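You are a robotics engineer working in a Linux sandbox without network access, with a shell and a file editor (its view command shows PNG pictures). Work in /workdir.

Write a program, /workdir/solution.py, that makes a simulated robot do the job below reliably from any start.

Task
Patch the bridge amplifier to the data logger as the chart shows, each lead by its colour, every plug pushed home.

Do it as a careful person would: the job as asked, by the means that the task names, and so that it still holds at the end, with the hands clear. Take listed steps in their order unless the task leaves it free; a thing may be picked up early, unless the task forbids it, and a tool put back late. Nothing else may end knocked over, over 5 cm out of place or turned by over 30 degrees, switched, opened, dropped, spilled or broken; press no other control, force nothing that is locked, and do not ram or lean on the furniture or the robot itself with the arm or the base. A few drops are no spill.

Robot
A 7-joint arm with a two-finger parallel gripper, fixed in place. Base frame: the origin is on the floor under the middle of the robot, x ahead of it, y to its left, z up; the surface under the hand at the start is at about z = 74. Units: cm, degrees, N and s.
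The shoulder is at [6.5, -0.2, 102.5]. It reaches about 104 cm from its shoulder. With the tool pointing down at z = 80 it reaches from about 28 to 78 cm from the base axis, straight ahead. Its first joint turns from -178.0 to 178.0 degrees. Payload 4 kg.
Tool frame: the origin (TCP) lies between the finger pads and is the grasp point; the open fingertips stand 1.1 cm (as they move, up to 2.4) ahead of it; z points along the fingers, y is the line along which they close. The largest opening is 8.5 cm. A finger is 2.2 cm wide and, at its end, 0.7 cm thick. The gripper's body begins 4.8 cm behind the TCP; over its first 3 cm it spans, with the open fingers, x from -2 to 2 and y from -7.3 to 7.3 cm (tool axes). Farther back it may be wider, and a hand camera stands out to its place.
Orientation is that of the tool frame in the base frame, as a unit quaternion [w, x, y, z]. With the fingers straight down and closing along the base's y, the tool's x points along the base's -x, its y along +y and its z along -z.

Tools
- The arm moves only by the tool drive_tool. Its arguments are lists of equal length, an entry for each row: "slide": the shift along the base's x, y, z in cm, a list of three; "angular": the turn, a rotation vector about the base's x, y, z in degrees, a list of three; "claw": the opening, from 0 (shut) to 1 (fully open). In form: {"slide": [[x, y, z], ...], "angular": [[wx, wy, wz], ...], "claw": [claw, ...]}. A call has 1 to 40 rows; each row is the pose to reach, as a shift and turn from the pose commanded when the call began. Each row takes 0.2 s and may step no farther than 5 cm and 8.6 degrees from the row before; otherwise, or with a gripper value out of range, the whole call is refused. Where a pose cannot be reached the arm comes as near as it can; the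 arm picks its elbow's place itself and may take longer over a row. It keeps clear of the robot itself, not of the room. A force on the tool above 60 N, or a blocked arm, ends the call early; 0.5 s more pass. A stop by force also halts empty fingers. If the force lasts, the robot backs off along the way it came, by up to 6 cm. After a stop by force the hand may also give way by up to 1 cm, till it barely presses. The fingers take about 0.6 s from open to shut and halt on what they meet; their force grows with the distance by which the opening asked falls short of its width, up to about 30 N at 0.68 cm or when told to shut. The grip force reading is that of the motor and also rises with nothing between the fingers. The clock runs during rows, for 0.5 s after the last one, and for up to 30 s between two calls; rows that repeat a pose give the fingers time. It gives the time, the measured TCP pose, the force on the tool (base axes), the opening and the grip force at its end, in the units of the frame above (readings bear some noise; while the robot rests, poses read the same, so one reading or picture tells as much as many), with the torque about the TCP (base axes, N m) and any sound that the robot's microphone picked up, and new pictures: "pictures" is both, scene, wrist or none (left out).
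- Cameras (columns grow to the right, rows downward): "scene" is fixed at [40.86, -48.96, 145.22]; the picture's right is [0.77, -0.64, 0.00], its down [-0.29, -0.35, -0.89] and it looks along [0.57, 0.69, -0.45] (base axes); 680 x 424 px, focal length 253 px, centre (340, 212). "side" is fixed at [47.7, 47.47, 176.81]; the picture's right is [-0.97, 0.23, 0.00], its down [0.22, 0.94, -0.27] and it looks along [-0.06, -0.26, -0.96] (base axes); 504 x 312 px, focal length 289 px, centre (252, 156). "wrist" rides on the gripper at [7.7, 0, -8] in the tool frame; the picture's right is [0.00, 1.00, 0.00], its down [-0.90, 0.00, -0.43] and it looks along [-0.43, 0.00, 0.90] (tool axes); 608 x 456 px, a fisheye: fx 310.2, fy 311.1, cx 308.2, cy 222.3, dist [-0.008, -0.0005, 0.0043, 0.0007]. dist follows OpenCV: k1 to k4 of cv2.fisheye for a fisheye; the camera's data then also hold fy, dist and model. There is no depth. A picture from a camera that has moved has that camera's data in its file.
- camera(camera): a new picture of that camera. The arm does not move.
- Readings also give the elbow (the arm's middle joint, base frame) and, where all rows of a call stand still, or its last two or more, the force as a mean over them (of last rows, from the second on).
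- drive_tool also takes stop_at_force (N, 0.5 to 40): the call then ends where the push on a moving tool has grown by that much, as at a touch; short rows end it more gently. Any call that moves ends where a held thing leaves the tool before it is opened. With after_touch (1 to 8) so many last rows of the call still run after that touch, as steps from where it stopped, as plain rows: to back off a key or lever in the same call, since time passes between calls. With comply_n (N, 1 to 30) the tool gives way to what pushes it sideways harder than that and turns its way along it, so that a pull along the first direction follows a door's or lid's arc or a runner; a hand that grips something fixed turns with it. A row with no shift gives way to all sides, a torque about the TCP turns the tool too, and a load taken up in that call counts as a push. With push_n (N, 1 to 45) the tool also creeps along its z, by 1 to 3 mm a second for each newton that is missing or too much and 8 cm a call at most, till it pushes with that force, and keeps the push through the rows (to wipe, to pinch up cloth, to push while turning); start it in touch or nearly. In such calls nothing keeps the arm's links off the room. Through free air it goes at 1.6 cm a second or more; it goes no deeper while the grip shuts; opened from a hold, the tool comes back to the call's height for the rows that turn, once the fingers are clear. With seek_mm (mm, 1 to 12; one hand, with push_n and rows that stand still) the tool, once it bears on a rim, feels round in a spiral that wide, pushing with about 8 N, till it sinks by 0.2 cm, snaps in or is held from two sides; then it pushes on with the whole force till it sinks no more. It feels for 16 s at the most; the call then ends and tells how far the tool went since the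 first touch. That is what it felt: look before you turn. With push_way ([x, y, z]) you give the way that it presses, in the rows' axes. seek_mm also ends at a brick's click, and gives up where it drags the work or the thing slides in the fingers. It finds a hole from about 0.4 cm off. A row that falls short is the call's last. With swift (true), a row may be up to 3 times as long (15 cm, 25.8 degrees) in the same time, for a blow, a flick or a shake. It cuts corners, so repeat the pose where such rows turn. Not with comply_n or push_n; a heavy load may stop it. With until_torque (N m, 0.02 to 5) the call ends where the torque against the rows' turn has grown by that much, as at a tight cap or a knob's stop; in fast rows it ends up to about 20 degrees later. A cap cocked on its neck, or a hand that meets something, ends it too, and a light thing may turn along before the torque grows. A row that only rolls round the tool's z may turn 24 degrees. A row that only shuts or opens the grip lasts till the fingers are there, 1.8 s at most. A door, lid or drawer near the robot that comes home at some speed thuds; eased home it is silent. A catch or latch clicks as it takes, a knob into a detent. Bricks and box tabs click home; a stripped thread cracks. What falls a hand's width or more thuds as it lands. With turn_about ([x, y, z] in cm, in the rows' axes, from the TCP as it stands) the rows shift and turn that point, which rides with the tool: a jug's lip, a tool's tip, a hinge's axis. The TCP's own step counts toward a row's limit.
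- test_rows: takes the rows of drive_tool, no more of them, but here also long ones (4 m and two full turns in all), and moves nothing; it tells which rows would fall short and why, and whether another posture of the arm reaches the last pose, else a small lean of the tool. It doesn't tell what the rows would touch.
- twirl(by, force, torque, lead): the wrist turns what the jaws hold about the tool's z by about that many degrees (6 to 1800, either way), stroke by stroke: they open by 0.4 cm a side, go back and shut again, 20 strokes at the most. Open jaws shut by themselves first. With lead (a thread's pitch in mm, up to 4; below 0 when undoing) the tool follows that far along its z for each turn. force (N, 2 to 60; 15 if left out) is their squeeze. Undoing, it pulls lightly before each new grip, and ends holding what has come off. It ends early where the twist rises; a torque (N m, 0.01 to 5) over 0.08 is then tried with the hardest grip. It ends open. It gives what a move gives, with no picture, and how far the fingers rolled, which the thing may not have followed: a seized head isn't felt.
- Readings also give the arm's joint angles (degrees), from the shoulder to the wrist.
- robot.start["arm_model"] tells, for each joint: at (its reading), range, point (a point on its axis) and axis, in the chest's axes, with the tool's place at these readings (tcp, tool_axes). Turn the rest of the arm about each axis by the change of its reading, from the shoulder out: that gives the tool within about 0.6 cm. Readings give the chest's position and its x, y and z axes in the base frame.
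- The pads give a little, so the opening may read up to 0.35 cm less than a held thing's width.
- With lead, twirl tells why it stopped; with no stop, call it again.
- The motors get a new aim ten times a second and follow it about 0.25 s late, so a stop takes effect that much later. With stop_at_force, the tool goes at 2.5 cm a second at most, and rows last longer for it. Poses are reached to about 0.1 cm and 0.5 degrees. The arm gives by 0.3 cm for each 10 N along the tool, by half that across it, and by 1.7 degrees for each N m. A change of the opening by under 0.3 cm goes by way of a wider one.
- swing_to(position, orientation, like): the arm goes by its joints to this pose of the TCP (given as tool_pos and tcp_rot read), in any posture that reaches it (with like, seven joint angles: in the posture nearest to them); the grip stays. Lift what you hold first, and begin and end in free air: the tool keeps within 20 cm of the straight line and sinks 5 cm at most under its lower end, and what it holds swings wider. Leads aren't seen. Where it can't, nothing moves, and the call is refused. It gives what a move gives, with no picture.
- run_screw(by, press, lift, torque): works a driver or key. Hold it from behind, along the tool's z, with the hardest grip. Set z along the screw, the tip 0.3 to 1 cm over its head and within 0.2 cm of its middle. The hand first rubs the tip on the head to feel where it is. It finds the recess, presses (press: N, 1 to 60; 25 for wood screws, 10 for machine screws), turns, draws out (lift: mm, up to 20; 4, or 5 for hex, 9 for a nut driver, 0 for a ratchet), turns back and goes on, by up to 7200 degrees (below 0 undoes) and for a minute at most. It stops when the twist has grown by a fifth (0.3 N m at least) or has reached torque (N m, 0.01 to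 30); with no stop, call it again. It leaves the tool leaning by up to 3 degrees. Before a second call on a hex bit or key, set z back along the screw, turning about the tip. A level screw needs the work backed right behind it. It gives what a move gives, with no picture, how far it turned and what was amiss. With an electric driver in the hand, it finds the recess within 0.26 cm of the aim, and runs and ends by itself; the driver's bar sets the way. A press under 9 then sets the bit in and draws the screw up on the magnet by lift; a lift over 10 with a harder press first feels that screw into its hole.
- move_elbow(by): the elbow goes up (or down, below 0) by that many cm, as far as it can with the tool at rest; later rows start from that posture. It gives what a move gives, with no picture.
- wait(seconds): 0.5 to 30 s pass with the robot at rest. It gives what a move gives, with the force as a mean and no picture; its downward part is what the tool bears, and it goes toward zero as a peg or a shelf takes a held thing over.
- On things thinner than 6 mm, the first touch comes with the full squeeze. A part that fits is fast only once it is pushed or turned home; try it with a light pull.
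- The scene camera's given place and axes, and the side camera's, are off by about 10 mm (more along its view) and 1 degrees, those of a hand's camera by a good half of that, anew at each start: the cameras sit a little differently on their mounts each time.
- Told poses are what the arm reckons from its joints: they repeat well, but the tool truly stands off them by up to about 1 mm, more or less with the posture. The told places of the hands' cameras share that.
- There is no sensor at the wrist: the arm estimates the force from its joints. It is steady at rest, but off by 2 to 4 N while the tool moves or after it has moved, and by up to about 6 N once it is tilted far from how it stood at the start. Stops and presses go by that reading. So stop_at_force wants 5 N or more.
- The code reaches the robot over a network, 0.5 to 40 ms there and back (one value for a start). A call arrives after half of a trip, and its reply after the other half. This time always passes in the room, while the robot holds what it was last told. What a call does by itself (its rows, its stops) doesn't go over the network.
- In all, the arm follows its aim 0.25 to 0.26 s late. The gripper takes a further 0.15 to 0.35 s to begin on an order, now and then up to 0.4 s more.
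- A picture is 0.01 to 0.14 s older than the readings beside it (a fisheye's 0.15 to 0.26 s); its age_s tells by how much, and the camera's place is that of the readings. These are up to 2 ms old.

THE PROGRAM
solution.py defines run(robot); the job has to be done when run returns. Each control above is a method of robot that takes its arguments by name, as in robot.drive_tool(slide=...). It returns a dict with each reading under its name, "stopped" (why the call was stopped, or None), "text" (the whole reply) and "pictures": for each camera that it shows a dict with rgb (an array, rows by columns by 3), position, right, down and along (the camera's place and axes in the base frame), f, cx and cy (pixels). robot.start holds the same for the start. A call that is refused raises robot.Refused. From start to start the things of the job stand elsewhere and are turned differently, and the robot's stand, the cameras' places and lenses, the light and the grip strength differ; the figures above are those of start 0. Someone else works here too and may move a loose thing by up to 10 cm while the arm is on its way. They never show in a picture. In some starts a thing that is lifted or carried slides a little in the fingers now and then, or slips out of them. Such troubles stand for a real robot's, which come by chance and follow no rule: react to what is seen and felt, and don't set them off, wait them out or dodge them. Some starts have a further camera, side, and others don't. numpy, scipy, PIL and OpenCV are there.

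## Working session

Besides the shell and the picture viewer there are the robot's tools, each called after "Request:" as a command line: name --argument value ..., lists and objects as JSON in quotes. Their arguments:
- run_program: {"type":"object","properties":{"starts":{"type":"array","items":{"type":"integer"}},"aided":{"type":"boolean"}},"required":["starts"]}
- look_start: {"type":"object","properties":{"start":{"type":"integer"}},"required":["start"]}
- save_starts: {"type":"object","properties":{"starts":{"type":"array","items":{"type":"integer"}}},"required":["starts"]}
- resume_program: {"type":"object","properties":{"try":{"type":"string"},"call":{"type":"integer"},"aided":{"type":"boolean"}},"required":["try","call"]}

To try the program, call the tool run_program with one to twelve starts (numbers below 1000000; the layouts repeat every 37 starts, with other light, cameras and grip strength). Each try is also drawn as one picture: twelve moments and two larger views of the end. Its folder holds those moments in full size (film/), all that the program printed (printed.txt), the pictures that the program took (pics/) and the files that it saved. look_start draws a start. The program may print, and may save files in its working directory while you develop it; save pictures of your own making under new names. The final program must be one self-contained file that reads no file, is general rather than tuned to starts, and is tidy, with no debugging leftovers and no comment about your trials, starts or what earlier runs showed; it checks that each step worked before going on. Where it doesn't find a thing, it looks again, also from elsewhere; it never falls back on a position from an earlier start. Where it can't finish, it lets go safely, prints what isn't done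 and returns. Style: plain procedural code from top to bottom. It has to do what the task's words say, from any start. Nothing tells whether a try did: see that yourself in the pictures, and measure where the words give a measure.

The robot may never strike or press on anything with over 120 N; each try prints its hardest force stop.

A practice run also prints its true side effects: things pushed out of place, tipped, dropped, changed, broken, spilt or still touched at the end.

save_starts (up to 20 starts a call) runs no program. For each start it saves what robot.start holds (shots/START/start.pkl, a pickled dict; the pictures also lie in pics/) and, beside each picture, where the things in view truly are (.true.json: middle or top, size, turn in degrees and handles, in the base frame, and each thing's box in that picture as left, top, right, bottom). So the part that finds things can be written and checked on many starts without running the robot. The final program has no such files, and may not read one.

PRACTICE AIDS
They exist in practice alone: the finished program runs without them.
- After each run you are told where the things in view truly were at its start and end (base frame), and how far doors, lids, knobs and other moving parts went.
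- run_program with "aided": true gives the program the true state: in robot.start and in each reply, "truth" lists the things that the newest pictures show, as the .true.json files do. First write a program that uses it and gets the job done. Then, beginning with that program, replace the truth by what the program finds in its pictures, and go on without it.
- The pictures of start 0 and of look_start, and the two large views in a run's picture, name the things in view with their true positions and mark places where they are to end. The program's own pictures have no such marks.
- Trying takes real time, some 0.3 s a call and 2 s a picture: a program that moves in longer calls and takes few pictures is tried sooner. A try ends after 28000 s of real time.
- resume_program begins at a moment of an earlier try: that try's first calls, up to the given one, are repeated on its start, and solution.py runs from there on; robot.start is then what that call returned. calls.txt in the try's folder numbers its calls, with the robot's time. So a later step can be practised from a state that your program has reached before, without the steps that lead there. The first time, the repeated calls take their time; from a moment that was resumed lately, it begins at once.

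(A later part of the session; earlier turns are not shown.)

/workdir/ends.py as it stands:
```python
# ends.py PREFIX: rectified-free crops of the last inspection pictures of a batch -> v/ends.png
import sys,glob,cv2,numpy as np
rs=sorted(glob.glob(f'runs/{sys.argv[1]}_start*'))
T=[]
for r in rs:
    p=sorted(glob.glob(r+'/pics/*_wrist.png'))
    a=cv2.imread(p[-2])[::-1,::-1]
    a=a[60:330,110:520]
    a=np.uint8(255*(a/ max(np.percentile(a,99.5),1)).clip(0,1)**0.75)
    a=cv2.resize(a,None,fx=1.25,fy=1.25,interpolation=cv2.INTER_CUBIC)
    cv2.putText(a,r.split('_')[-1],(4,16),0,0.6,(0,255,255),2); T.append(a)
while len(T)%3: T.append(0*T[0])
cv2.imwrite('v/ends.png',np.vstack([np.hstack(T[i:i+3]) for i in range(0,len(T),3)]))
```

Request:
run_program --starts '[180,182,183,184,218,200,202,213,185,186,187,190]'

```text
start 180: the program ran to its end; ended at 870 s after 329 calls; force stops 0; side effects: none; picture: runs/024_start180/film.png
truly, at the start (base frame, cm): red lead middle [37.7, 16.3, 74.3]; red plug middle [47.2, 20.0, 74.7], turned 99.0 degrees; red plug middle [47.8, 15.4, 74.7], turned 96.0 degrees; green lead middle [34.5, -13.8, 74.3]; green plug middle [44.0, -10.1, 74.7], turned 98.0 degrees; green plug middle [44.6, -14.7, 74.7], turned 98.0 degrees; blue lead middle [37.5, 30.8, 74.3]; blue plug middle [47.5, 28.8, 74.7], turned 66.0 degrees; blue plug middle [45.6, 24.7, 74.7], turned 66.0 degrees; yellow lead middle [38.0, 0.3, 74.3]; yellow plug middle [48.1, -0.1, 74.7], turned 75.0 degrees; yellow plug middle [46.9, -4.5, 74.7], turned 75.0 degrees; white lead middle [35.2, -35.6, 74.3]; white plug middle [42.0, -28.0, 74.7], turned 125.0 degrees; white plug middle [44.6, -31.8, 74.7], turned 125.0 degrees; orange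 lead middle [32.3, 8.9, 74.3]
truly, at the end (base frame, cm): red lead middle [48.1, 5.0, 78.9]; red plug middle [57.5, 2.7, 84.2], turned 89.0 degrees; red plug middle [52.1, 11.8, 77.4], turned 90.0 degrees; green lead middle [45.8, 9.4, 81.9]; green plug middle [52.1, 7.2, 77.4], turned 90.0 degrees; green plug middle [57.6, 11.8, 84.2], turned 91.0 degrees; blue lead middle [46.5, -3.8, 81.1]; blue plug middle [57.6, -6.6, 84.2], turned 90.0 degrees; blue plug middle [52.1, 2.6, 77.4], turned 90.0 degrees; yellow lead middle [48.1, 5.1, 79.4]; yellow plug middle [52.1, -2.0, 77.4], turned 89.0 degrees; yellow plug middle [57.5, 7.2, 84.3], turned 89.0 degrees; white lead middle [45.8, -12.8, 80.3]; white plug middle [52.1, -6.6, 77.3], turned 90.0 degrees; white plug middle [57.6, -15.8, 84.2], turned 89.0 degrees; orange lead middle [46.6, -4.2, 78.3]
chart: red 1 to 3, green 2 to 1, blue 3 to 5, yellow 4 to 2, white 5 to 7, orange 6 to 4, black 7 to 6
all seven leads are patched

start 182: the program ran to its end; ended at 1250 s after 466 calls; force stops 0; side effects: none; picture: runs/024_start182/film.png
truly, at the start (base frame, cm): red lead middle [30.3, 40.1, 74.3]; red plug middle [31.9, 50.4, 74.7], turned 157.0 degrees; red plug middle [36.0, 48.1, 74.7], turned 163.0 degrees; green lead middle [44.4, 24.7, 74.3]; green plug middle [51.2, 32.3, 74.7], turned 125.0 degrees; green plug middle [53.9, 28.5, 74.7], turned 125.0 degrees; blue lead middle [28.4, 58.3, 74.3]; blue plug middle [35.5, 65.6, 74.7], turned 123.0 degrees; blue plug middle [38.0, 61.7, 74.7], turned 123.0 degrees; yellow lead middle [36.7, 30.9, 74.4]; yellow plug middle [43.9, 38.0, 74.7], turned 124.0 degrees; yellow plug middle [46.3, 34.2, 74.7], turned 121.0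 degrees; white lead middle [66.4, 22.6, 74.3]; white plug middle [74.9, 28.2, 74.7], turned 110.0 degrees; white plug middle [76.5, 23.9, 74.7], turned 110.0 degrees; orange lead middle [32.6, 33.3, 74.4]
truly, at the end (base frame, cm): red lead middle [42.8, 44.0, 81.4]; red plug middle [53.0, 49.6, 84.2], turned 135.0 degrees; red plug middle [42.6, 52.2, 77.4], turned 135.0 degrees; green lead middle [40.3, 47.3, 79.3]; green plug middle [45.9, 49.0, 77.4], turned 135.0 degrees; green plug middle [46.5, 56.1, 84.2], turned 136.0 degrees; blue lead middle [50.7, 37.7, 79.2]; blue plug middle [59.4, 43.1, 84.2], turned 134.0 degrees; blue plug middle [49.1, 45.7, 77.4], turned 136.0 degrees; yellow lead middle [44.3, 44.8, 78.7]; yellow plug middle [52.4, 42.5, 77.4], turned 134.0 degrees; yellow plug middle [49.8, 52.8, 84.2], turned 138.0 degrees; white lead middle [57.2, 31.5, 77.4]; white plug middle [55.6, 39.2, 77.4], turned 135.0 degrees; white plug middle [66.0, 36.6, 84.2], turned 135.0 degrees; orange lead middle [50.0, 36.8, 78.8]
chart: red 1 to 3, green 2 to 1, blue 3 to 5, yellow 4 to 2, white 5 to 7, orange 6 to 4, black 7 to 6
all seven leads are patched

start 183: the program ran to its end; ended at 930 s after 352 calls; force stops 0; side effects: none; picture: runs/024_start183/film.png
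truly, at the start (base frame, cm): red lead middle [13.2, 45.0, 74.3]; red plug middle [14.6, 55.0, 74.7], turned 159.0 degrees; red plug middle [18.9, 53.4, 74.7], turned 159.0 degrees; green lead middle [33.1, 34.2, 74.3]; green plug middle [39.1, 42.4, 74.7], turned 131.0 degrees; green plug middle [42.1, 38.9, 74.7], turned 131.0 degrees; blue lead middle [12.9, 54.4, 74.3]; blue plug middle [17.7, 63.4, 74.7], turned 139.0 degrees; blue plug middle [21.2, 60.3, 74.7], turned 139.0 degrees; yellow lead middle [25.1, 40.9, 74.3]; yellow plug middle [32.3, 48.0, 74.7], turned 121.0 degrees; yellow plug middle [34.7, 44.1, 74.7], turned 121.0 degrees; white lead middle [57.6, 17.1, 74.3]; white plug middle [57.6, 27.3, 74.7], turned 167.0 degrees; white plug middle [62.1, 26.2, 74.7], turned 167.0 degrees; orange lead middle [19.0, 49.9, 74.9]
truly, at the end (base frame, cm): red lead middle [28.3, 51.3, 81.7]; red plug middle [38.9, 56.7, 84.2], turned 135.0 degrees; red plug middle [28.5, 59.3, 77.4], turned 135.0 degrees; green lead middle [25.7, 54.7, 79.4]; green plug middle [31.7, 56.1, 77.4], turned 135.0 degrees; green plug middle [32.4, 63.2, 84.2], turned 136.0 degrees; blue lead middle [35.2, 44.3, 81.3]; blue plug middle [45.3, 50.2, 84.3], turned 135.0 degrees; blue plug middle [35.0, 52.8, 77.4], turned 135.0 degrees; yellow lead middle [29.9, 51.4, 79.3]; yellow plug middle [38.2, 49.6, 77.4], turned 135.0 degrees; yellow plug middle [35.6, 59.9, 84.2], turned 136.0 degrees; white lead middle [42.2, 37.3, 79.1]; white plug middle [41.5, 46.3, 77.4], turned 135.0 degrees; white plug middle [51.9, 43.7, 84.2], turned 135.0 degrees; orange lead middle [36.0, 43.6, 78.6]
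chart: red 1 to 3, green 2 to 1, blue 3 to 5, yellow 4 to 2, white 5 to 7, orange 6 to 4, black 7 to 6
all seven leads are patched

start 184: the program ran to its end; ended at 922 s after 347 calls; force stops 0; side effects: none; picture: runs/024_start184/film.png
truly, at the start (base frame, cm): red lead middle [40.6, -12.7, 74.3]; red plug middle [49.4, -17.8, 74.7], turned 47.0 degrees; red plug middle [46.2, -21.2, 74.7], turned 47.0 degrees; green lead middle [23.8, -30.5, 74.3]; green plug middle [32.5, -35.7, 74.7], turned 47.0 degrees; green plug middle [29.4, -39.0, 74.7], turned 44.0 degrees; blue lead middle [49.1, -4.1, 74.3]; blue plug middle [57.8, -9.3, 74.7], turned 46.0 degrees; blue plug middle [54.7, -12.6, 74.7], turned 46.0 degrees; yellow lead middle [30.4, -25.5, 74.3]; yellow plug middle [39.1, -31.0, 74.7], turned 45.0 degrees; yellow plug middle [35.8, -34.2, 74.7], turned 45.0 degrees; white lead middle [15.8, -44.1, 74.3]; white plug middle [24.1, -49.9, 74.7], turned 42.0 degrees; white plug middle [20.7, -53.0, 74.7], turned 42.0 degrees; orange lead middle [34.5, -17.2, 74.3]
truly, at the end (base frame, cm): red lead middle [41.2, -25.0, 81.7]; red plug middle [46.1, -35.3, 84.2], turned 45.0 degrees; red plug middle [48.7, -24.9, 77.4], turned 45.0 degrees; green lead middle [43.8, -22.4, 79.3]; green plug middle [45.4, -28.2, 77.4], turned 45.0 degrees; green plug middle [52.5, -28.8, 84.2], turned 46.0 degrees; blue lead middle [34.0, -30.8, 80.5]; blue plug middle [39.6, -41.8, 84.2], turned 45.0 degrees; blue plug middle [42.2, -31.5, 77.4], turned 45.0 degrees; yellow lead middle [41.2, -26.3, 78.8]; yellow plug middle [38.9, -34.7, 77.4], turned 45.0 degrees; yellow plug middle [49.3, -32.0, 84.1], turned 44.0 degrees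; white lead middle [26.9, -38.4, 79.7]; white plug middle [35.7, -38.0, 77.4], turned 45.0 degrees; white plug middle [33.1, -48.3, 84.2], turned 44.0 degrees; orange lead middle [33.1, -32.2, 79.6]
chart: red 1 to 3, green 2 to 1, blue 3 to 5, yellow 4 to 2, white 5 to 7, orange 6 to 4, black 7 to 6
all seven leads are patched

start 218: the program ran to its end; ended at 834 s after 306 calls; force stops 0; side effects: none; picture: runs/024_start218/film.png
truly, at the start (base frame, cm): red lead middle [32.1, 46.7, 74.3]; red plug middle [33.5, 56.8, 74.7], turned 159.0 degrees; red plug middle [37.8, 55.2, 74.7], turned 159.0 degrees; green lead middle [45.2, 20.5, 74.3]; green plug middle [53.9, 25.9, 74.7], turned 109.0 degrees; green plug middle [55.4, 21.5, 74.7], turned 109.0 degrees; blue lead middle [27.7, 39.0, 74.5]; blue plug middle [27.8, 49.2, 74.7], turned 166.0 degrees; blue plug middle [32.3, 48.1, 74.7], turned 165.0 degrees; yellow lead middle [40.7, 25.8, 74.3]; yellow plug middle [46.6, 34.1, 74.7], turned 131.0 degrees; yellow plug middle [49.7, 30.6, 74.7], turned 131.0 degrees; white lead middle [65.0, -0.3, 74.3]; white plug middle [67.7, 9.5, 74.7], turned 151.0 degrees; white plug middle [71.7, 7.3, 74.7], turned 151.0 degrees; orange lead middle [31.5, 24.1, 74.3]
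truly, at the end (base frame, cm): red lead middle [42.9, 36.8, 80.9]; red plug middle [53.0, 42.5, 84.2], turned 135.0 degrees; red plug middle [42.6, 45.2, 77.4], turned 135.0 degrees; green lead middle [40.0, 41.1, 78.8]; green plug middle [45.9, 41.9, 77.4], turned 135.0 degrees; green plug middle [46.5, 49.0, 84.2], turned 136.0 degrees; blue lead middle [50.4, 30.9, 78.9]; blue plug middle [59.5, 36.0, 84.2], turned 134.0 degrees; blue plug middle [49.1, 38.6, 77.4], turned 136.0 degrees; yellow lead middle [44.2, 37.5, 78.9]; yellow plug middle [52.4, 35.4, 77.4], turned 135.0 degrees; yellow plug middle [49.8, 45.8, 84.2], turned 137.0 degrees; white lead middle [56.1, 23.1, 79.5]; white plug middle [55.6, 32.1, 77.4], turned 135.0 degrees; white plug middle [66.0, 29.5, 84.2], turned 135.0 degrees; orange lead middle [49.7, 30.2, 78.9]
chart: red 1 to 3, green 2 to 1, blue 3 to 5, yellow 4 to 2, white 5 to 7, orange 6 to 4, black 7 to 6
all seven leads are patched

start 200: the program ran to its end; ended at 931 s after 343 calls; force stops 0; side effects: none; picture: runs/024_start200/film.png
truly, at the start (base frame, cm): red lead middle [21.3, 47.2, 74.3]; red plug middle [27.3, 55.4, 74.7], turned 131.0 degrees; red plug middle [30.3, 51.9, 74.7], turned 131.0 degrees; green lead middle [37.2, 23.5, 74.9]; green plug middle [45.4, 29.4, 74.7], turned -45.0 degrees; green plug middle [45.9, 24.5, 74.7], turned -98.0 degrees; blue lead middle [12.7, 53.7, 74.3]; blue plug middle [20.2, 60.6, 74.7], turned 120.0 degrees; blue plug middle [22.4, 56.6, 74.7], turned 120.0 degrees; yellow lead middle [34.7, 26.0, 74.3]; yellow plug middle [35.6, 36.2, 74.7], turned 163.0 degrees; yellow plug middle [40.0, 34.6, 74.7], turned 162.0 degrees; white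 lead middle [52.6, 11.7, 74.3]; white plug middle [60.4, 18.3, 74.7], turned 117.0 degrees; white plug middle [62.5, 14.2, 74.7], turned 117.0 degrees; orange lead middle [23.7, 35.3, 74.3]
truly, at the end (base frame, cm): red lead middle [37.7, 44.7, 78.9]; red plug middle [45.9, 49.6, 84.2], turned 134.0 degrees; red plug middle [35.6, 52.2, 77.4], turned 136.0 degrees; green lead middle [31.3, 50.4, 80.5]; green plug middle [38.8, 49.0, 77.4], turned -46.0 degrees; green plug middle [39.4, 56.1, 84.2], turned -45.0 degrees; blue lead middle [42.4, 37.3, 81.1]; blue plug middle [52.4, 43.1, 84.2], turned 135.0 degrees; blue plug middle [42.1, 45.7, 77.4], turned 135.0 degrees; yellow lead middle [36.9, 44.7, 78.9]; yellow plug middle [45.3, 42.5, 77.4], turned 135.0 degrees; yellow plug middle [42.6, 52.9, 84.2], turned 134.0 degrees; white lead middle [48.7, 30.4, 79.4]; white plug middle [48.6, 39.2, 77.4], turned 135.0 degrees; white plug middle [58.9, 36.6, 84.2], turned 135.0 degrees; orange lead middle [42.9, 36.9, 78.7]
chart: red 1 to 3, green 2 to 1, blue 3 to 5, yellow 4 to 2, white 5 to 7, orange 6 to 4, black 7 to 6
all seven leads are patched

start 202: the program ran to its end; ended at 1015 s after 384 calls; force stops 0; side effects: none; picture: runs/024_start202/film.png
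truly, at the start (base frame, cm): red lead middle [24.8, 31.5, 74.2]; red plug middle [30.0, 40.2, 74.7], turned 136.0 degrees; red plug middle [33.3, 37.0, 74.7], turned 136.0 degrees; green lead middle [42.0, 26.8, 74.3]; green plug middle [47.0, 35.7, 74.7], turned 139.0 degrees; green plug middle [49.7, 33.1, 74.7], turned 141.0 degrees; blue lead middle [19.2, 56.5, 74.3]; blue plug middle [24.2, 65.4, 74.7], turned 137.0 degrees; blue plug middle [27.6, 62.2, 74.7], turned 137.0 degrees; yellow lead middle [39.9, 34.8, 74.3]; yellow plug middle [42.9, 44.5, 74.7], turned 150.0 degrees; yellow plug middle [46.9, 42.2, 74.7], turned 150.0 degrees; white lead middle [64.4, 15.6, 74.3]; white plug middle [68.5, 24.9, 74.7], turned 143.0 degrees; white plug middle [72.2, 22.1, 74.7], turned 143.0 degrees; orange lead middle [29.9, 47.0, 74.3]
truly, at the end (base frame, cm): red lead middle [40.0, 47.2, 78.6]; red plug middle [39.1, 55.8, 77.4], turned 135.0 degrees; red plug middle [49.4, 53.2, 84.2], turned 134.0 degrees; green lead middle [39.7, 48.4, 81.0]; green plug middle [42.3, 52.5, 77.4], turned 134.0 degrees; green plug middle [43.0, 59.6, 84.2], turned 135.0 degrees; blue lead middle [47.4, 41.7, 78.7]; blue plug middle [55.9, 46.6, 84.2], turned 134.0 degrees; blue plug middle [45.6, 49.3, 77.4], turned 135.0 degrees; yellow lead middle [41.1, 47.5, 77.6]; yellow plug middle [46.2, 56.4, 84.2], turned 134.0 degrees; yellow plug middle [48.8, 46.0, 77.4], turned 135.0 degrees; white lead middle [52.9, 33.8, 79.0]; white plug middle [52.1, 42.8, 77.4], turned 135.0 degrees; white plug middle [62.5, 40.1, 84.2], turned 135.0 degrees; orange lead middle [48.0, 39.5, 77.7]
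chart: red 1 to 3, green 2 to 1, blue 3 to 5, yellow 4 to 2, white 5 to 7, orange 6 to 4, black 7 to 6
all seven leads are patched

start 213: the program ran to its end; ended at 1294 s after 448 calls; force stops 0; side effects: none; picture: runs/024_start213/film.png
truly, at the start (base frame, cm): red lead middle [16.8, 32.9, 74.6]; red plug middle [23.9, 39.9, 74.7], turned -42.0 degrees; red plug middle [25.8, 35.8, 74.7], turned -79.0 degrees; green lead middle [39.9, 15.6, 74.4]; green plug middle [45.4, 23.6, 74.7], turned 139.0 degrees; green plug middle [48.9, 20.6, 74.7], turned 139.0 degrees; blue lead middle [25.6, 49.0, 74.3]; blue plug middle [28.3, 58.2, 74.7], turned 162.0 degrees; blue plug middle [32.7, 56.8, 74.7], turned 162.0 degrees; yellow lead middle [35.7, 21.7, 74.3]; yellow plug middle [37.8, 31.7, 74.7], turned 155.0 degrees; yellow plug middle [42.0, 29.8, 74.7], turned 155.0 degrees; white lead middle [61.5, 8.8, 74.3]; white plug middle [63.1, 18.9, 74.7], turned 158.0 degrees; white plug middle [67.4, 17.1, 74.7], turned 158.0 degrees; orange lead middle [21.4, 39.6, 74.3]
truly, at the end (base frame, cm): red lead middle [36.1, 37.6, 82.1]; red plug middle [35.5, 45.1, 77.5], turned -44.0 degrees; red plug middle [45.9, 42.5, 84.3], turned 131.0 degrees; green lead middle [34.2, 38.6, 79.8]; green plug middle [38.8, 41.9, 77.4], turned 135.0 degrees; green plug middle [39.4, 49.0, 84.2], turned 135.0 degrees; blue lead middle [43.8, 30.3, 80.3]; blue plug middle [52.4, 36.1, 84.2], turned 134.0 degrees; blue plug middle [42.1, 38.7, 77.4], turned 135.0 degrees; yellow lead middle [36.2, 36.4, 78.7]; yellow plug middle [42.6, 45.8, 84.1], turned 132.0 degrees; yellow plug middle [45.3, 35.4, 77.4], turned 135.0 degrees; white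 lead middle [49.3, 23.3, 78.6]; white plug middle [48.5, 32.2, 77.4], turned 135.0 degrees; white plug middle [59.0, 29.5, 84.2], turned 136.0 degrees; orange lead middle [42.8, 29.8, 78.8]
chart: red 1 to 3, green 2 to 1, blue 3 to 5, yellow 4 to 2, white 5 to 7, orange 6 to 4, black 7 to 6
all seven leads are patched

start 185: the program ran to its end; ended at 804 s after 299 calls; force stops 0; side effects: none; picture: runs/024_start185/film.png
truly, at the start (base frame, cm): red lead middle [22.5, 46.1, 74.3]; red plug middle [24.6, 56.0, 74.7], turned 156.0 degrees; red plug middle [28.8, 54.2, 74.7], turned 154.0 degrees; green lead middle [37.8, 12.0, 74.5]; green plug middle [41.8, 21.5, 74.7], turned 146.0 degrees; green plug middle [46.1, 17.9, 74.7], turned 140.0 degrees; blue lead middle [21.7, 35.9, 74.3]; blue plug middle [26.6, 44.6, 74.7], turned 139.0 degrees; blue plug middle [29.5, 42.4, 74.7], turned 142.0 degrees; yellow lead middle [40.9, 21.3, 74.3]; yellow plug middle [43.6, 31.1, 74.7], turned 151.0 degrees; yellow plug middle [47.7, 28.9, 74.7], turned 152.0 degrees; white lead middle [55.7, 8.6, 74.3]; white plug middle [64.1, 14.8, 74.7], turned 103.0 degrees; white plug middle [65.1, 10.3, 74.7], turned 103.0 degrees; orange lead middle [33.5, 28.5, 74.3]
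truly, at the end (base frame, cm): red lead middle [36.5, 36.5, 79.9]; red plug middle [45.9, 42.5, 84.2], turned 136.0 degrees; red plug middle [35.6, 45.2, 77.4], turned 135.0 degrees; green lead middle [33.4, 39.6, 79.5]; green plug middle [38.8, 41.9, 77.4], turned 135.0 degrees; green plug middle [39.4, 49.0, 84.3], turned 135.0 degrees; blue lead middle [44.1, 31.1, 78.6]; blue plug middle [52.4, 36.0, 84.2], turned 134.0 degrees; blue plug middle [42.1, 38.7, 77.4], turned 135.0 degrees; yellow lead middle [36.9, 36.9, 80.1]; yellow plug middle [45.3, 35.4, 77.4], turned 135.0 degrees; yellow plug middle [42.7, 45.8, 84.2], turned 136.0 degrees; white lead middle [49.8, 22.9, 79.4]; white plug middle [48.6, 32.1, 77.4], turned 135.0 degrees; white plug middle [59.0, 29.5, 84.2], turned 135.0 degrees; orange lead middle [43.1, 30.9, 78.3]
chart: red 1 to 3, green 2 to 1, blue 3 to 5, yellow 4 to 2, white 5 to 7, orange 6 to 4, black 7 to 6
all seven leads are patched

start 186: the program ran to its end; ended at 815 s after 304 calls; force stops 0; side effects: none; picture: runs/024_start186/film.png
truly, at the start (base frame, cm): red lead middle [29.8, 58.6, 74.5]; red plug middle [29.7, 69.0, 74.7], turned 160.0 degrees; red plug middle [34.0, 67.5, 74.7], turned 160.0 degrees; green lead middle [47.1, 28.5, 74.8]; green plug middle [49.6, 38.2, 74.7], turned 154.0 degrees; green plug middle [53.9, 36.1, 74.7], turned 155.0 degrees; blue lead middle [22.0, 51.4, 74.3]; blue plug middle [26.8, 60.4, 74.7], turned 139.0 degrees; blue plug middle [30.3, 57.4, 74.7], turned 139.0 degrees; yellow lead middle [34.8, 29.6, 74.3]; yellow plug middle [40.2, 38.3, 74.7], turned 135.0 degrees; yellow plug middle [43.4, 35.0, 74.7], turned 135.0 degrees; white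 lead middle [58.1, 11.2, 74.3]; white plug middle [62.1, 20.5, 74.7], turned 143.0 degrees; white plug middle [65.8, 17.8, 74.7], turned 144.0 degrees; orange lead middle [30.2, 44.7, 74.3]
truly, at the end (base frame, cm): red lead middle [41.1, 48.2, 78.7]; red plug middle [49.4, 53.1, 84.2], turned 134.0 degrees; red plug middle [39.1, 55.8, 77.3], turned 135.0 degrees; green lead middle [37.7, 48.9, 81.7]; green plug middle [42.3, 52.5, 77.4], turned 134.0 degrees; green plug middle [43.0, 59.6, 84.2], turned 136.0 degrees; blue lead middle [46.8, 40.7, 80.2]; blue plug middle [56.0, 46.7, 84.2], turned 135.0 degrees; blue plug middle [45.6, 49.3, 77.4], turned 135.0 degrees; yellow lead middle [40.4, 48.0, 79.2]; yellow plug middle [48.8, 46.0, 77.4], turned 134.0 degrees; yellow plug middle [46.2, 56.4, 84.2], turned 134.0 degrees; white lead middle [52.7, 33.8, 79.2]; white plug middle [52.1, 42.8, 77.4], turned 135.0 degrees; white plug middle [62.5, 40.1, 84.2], turned 135.0 degrees; orange lead middle [46.9, 40.9, 78.1]
chart: red 1 to 3, green 2 to 1, blue 3 to 5, yellow 4 to 2, white 5 to 7, orange 6 to 4, black 7 to 6
all seven leads are patched

start 187: the program ran to its end; ended at 816 s after 300 calls; force stops 0; side effects: none; picture: runs/024_start187/film.png
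truly, at the start (base frame, cm): red lead middle [22.5, 59.0, 74.3]; red plug middle [24.5, 69.0, 74.7], turned 156.0 degrees; red plug middle [28.7, 67.1, 74.7], turned 156.0 degrees; green lead middle [40.2, 24.7, 74.5]; green plug middle [41.2, 34.7, 74.7], turned 161.0 degrees; green plug middle [45.6, 33.4, 74.7], turned 162.0 degrees; blue lead middle [7.4, 57.1, 74.3]; blue plug middle [16.1, 62.5, 74.7], turned 109.0 degrees; blue plug middle [17.6, 58.1, 74.7], turned 109.0 degrees; yellow lead middle [40.9, 33.2, 74.3]; yellow plug middle [41.5, 43.4, 74.7], turned 164.0 degrees; yellow plug middle [46.0, 42.1, 74.7], turned 163.0 degrees; white lead middle [55.6, 24.1, 74.3]; white plug middle [64.3, 29.6, 74.7], turned 109.0 degrees; white plug middle [65.7, 25.2, 74.7], turned 109.0 degrees; orange lead middle [24.6, 49.8, 74.3]
truly, at the end (base frame, cm): red lead middle [36.6, 51.5, 79.8]; red plug middle [45.9, 56.7, 84.3], turned 135.0 degrees; red plug middle [35.5, 59.3, 77.4], turned 135.0 degrees; green lead middle [33.0, 55.1, 78.5]; green plug middle [38.8, 56.1, 77.4], turned 134.0 degrees; green plug middle [39.4, 63.2, 84.2], turned 135.0 degrees; blue lead middle [43.0, 45.1, 79.2]; blue plug middle [52.4, 50.2, 84.2], turned 134.0 degrees; blue plug middle [42.1, 52.8, 77.4], turned 135.0 degrees; yellow lead middle [36.9, 51.7, 79.3]; yellow plug middle [45.3, 49.6, 77.4], turned 134.0 degrees; yellow plug middle [42.6, 60.0, 84.2], turned 134.0 degrees; white lead middle [49.0, 37.3, 79.7]; white plug middle [48.6, 46.3, 77.4], turned 135.0 degrees; white plug middle [58.9, 43.7, 84.2], turned 134.0 degrees; orange lead middle [42.6, 44.3, 79.1]
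chart: red 1 to 3, green 2 to 1, blue 3 to 5, yellow 4 to 2, white 5 to 7, orange 6 to 4, black 7 to 6
all seven leads are patched

start 190: the program ran to its end; ended at 856 s after 321 calls; force stops 0; side effects: none; picture: runs/024_start190/film.png
truly, at the start (base frame, cm): red lead middle [29.7, 46.3, 74.3]; red plug middle [31.2, 56.6, 74.7], turned 151.0 degrees; red plug middle [35.2, 54.4, 74.7], turned 151.0 degrees; green lead middle [46.0, 14.9, 74.3]; green plug middle [50.0, 24.2, 74.7], turned 144.0 degrees; green plug middle [53.7, 21.5, 74.7], turned 144.0 degrees; blue lead middle [17.7, 35.2, 74.3]; blue plug middle [21.2, 44.8, 74.7], turned 147.0 degrees; blue plug middle [25.1, 42.3, 74.7], turned 147.0 degrees; yellow lead middle [37.4, 23.0, 74.3]; yellow plug middle [43.3, 31.3, 74.7], turned 131.0 degrees; yellow plug middle [46.4, 27.9, 74.7], turned 131.0 degrees; white lead middle [69.4, 5.1, 74.3]; white plug middle [70.1, 15.2, 74.7], turned 163.0 degrees; white plug middle [74.5, 13.9, 74.7], turned 163.0 degrees; orange lead middle [30.1, 26.7, 74.3]
truly, at the end (base frame, cm): red lead middle [43.5, 36.6, 79.8]; red plug middle [53.0, 42.6, 84.2], turned 135.0 degrees; red plug middle [42.6, 45.2, 77.4], turned 135.0 degrees; green lead middle [40.0, 41.4, 78.3]; green plug middle [45.9, 41.9, 77.4], turned 135.0 degrees; green plug middle [46.5, 49.0, 84.2], turned 136.0 degrees; blue lead middle [50.2, 31.0, 79.1]; blue plug middle [59.5, 36.0, 84.2], turned 135.0 degrees; blue plug middle [49.1, 38.7, 77.4], turned 135.0 degrees; yellow lead middle [43.9, 37.3, 79.4]; yellow plug middle [52.4, 35.4, 77.4], turned 135.0 degrees; yellow plug middle [49.8, 45.8, 84.2], turned 136.0 degrees; white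 lead middle [56.0, 23.2, 79.6]; white plug middle [55.6, 32.2, 77.4], turned 135.0 degrees; white plug middle [66.0, 29.5, 84.2], turned 135.0 degrees; orange lead middle [49.6, 30.3, 78.9]
chart: red 1 to 3, green 2 to 1, blue 3 to 5, yellow 4 to 2, white 5 to 7, orange 6 to 4, black 7 to 6
all seven leads are patched
```

```bash
cd /workdir && cp solution.py old/final_024.py; python ends.py 024; head -c 700 runs/024_start182/calls.txt; echo; grep -ci "thud" runs/024*/calls.txt; grep -ci "pop" runs/024*/calls.txt
```

```text
1 6.2 s swing_to
2 11.1 s swing_to
3 13.0 s drive_tool
4 16.2 s drive_tool
5 19.8 s drive_tool
6 22.6 s drive_tool
7 25.4 s drive_tool
8 28.1 s drive_tool
9 31.6 s drive_tool
10 34.3 s drive_tool
11 36.5 s drive_tool
12 38.6 s drive_tool
13 49.6 s drive_tool
14 51.3 s drive_tool
15 53.1 s drive_tool
16 58.0 s drive_tool
17 60.3 s drive_tool
18 62.0 s drive_tool
19 63.8 s drive_tool
20 66.3 s drive_tool
21 67.0 s drive_tool
22 68.5 s drive_tool
23 70.0 s drive_tool
24 72.5 s drive_tool
25 74.3 s drive_tool
26 76.4 s drive_tool
27 78.5 s drive_tool
28 89.0 s drive_tool
29 90.7 s drive_tool
30 92.5 s drive_tool
31 97.0 s drive_tool
32 99.4 s drive_tool
33 101.1 s drive_tool
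34 104.2 s drive_too
runs/024_start180/calls.txt:0
runs/024_start182/calls.txt:0
runs/024_start183/calls.txt:0
runs/024_start184/calls.txt:0
runs/024_start185/calls.txt:0
runs/024_start186/calls.txt:0
runs/024_start187/calls.txt:0
runs/024_start190/calls.txt:0
runs/024_start200/calls.txt:0
runs/024_start202/calls.txt:0
runs/024_start213/calls.txt:0
runs/024_start218/calls.txt:0
runs/024_start180/calls.txt:0
runs/024_start182/calls.txt:0
runs/024_start183/calls.txt:0
runs/024_start184/calls.txt:0
runs/024_start185/calls.txt:0
runs/024_start186/calls.txt:0
runs/024_start187/calls.txt:0
runs/024_start190/calls.txt:0
runs/024_start200/calls.txt:0
runs/024_start202/calls.txt:0
runs/024_start213/calls.txt:0
runs/024_start218/calls.txt:0
```

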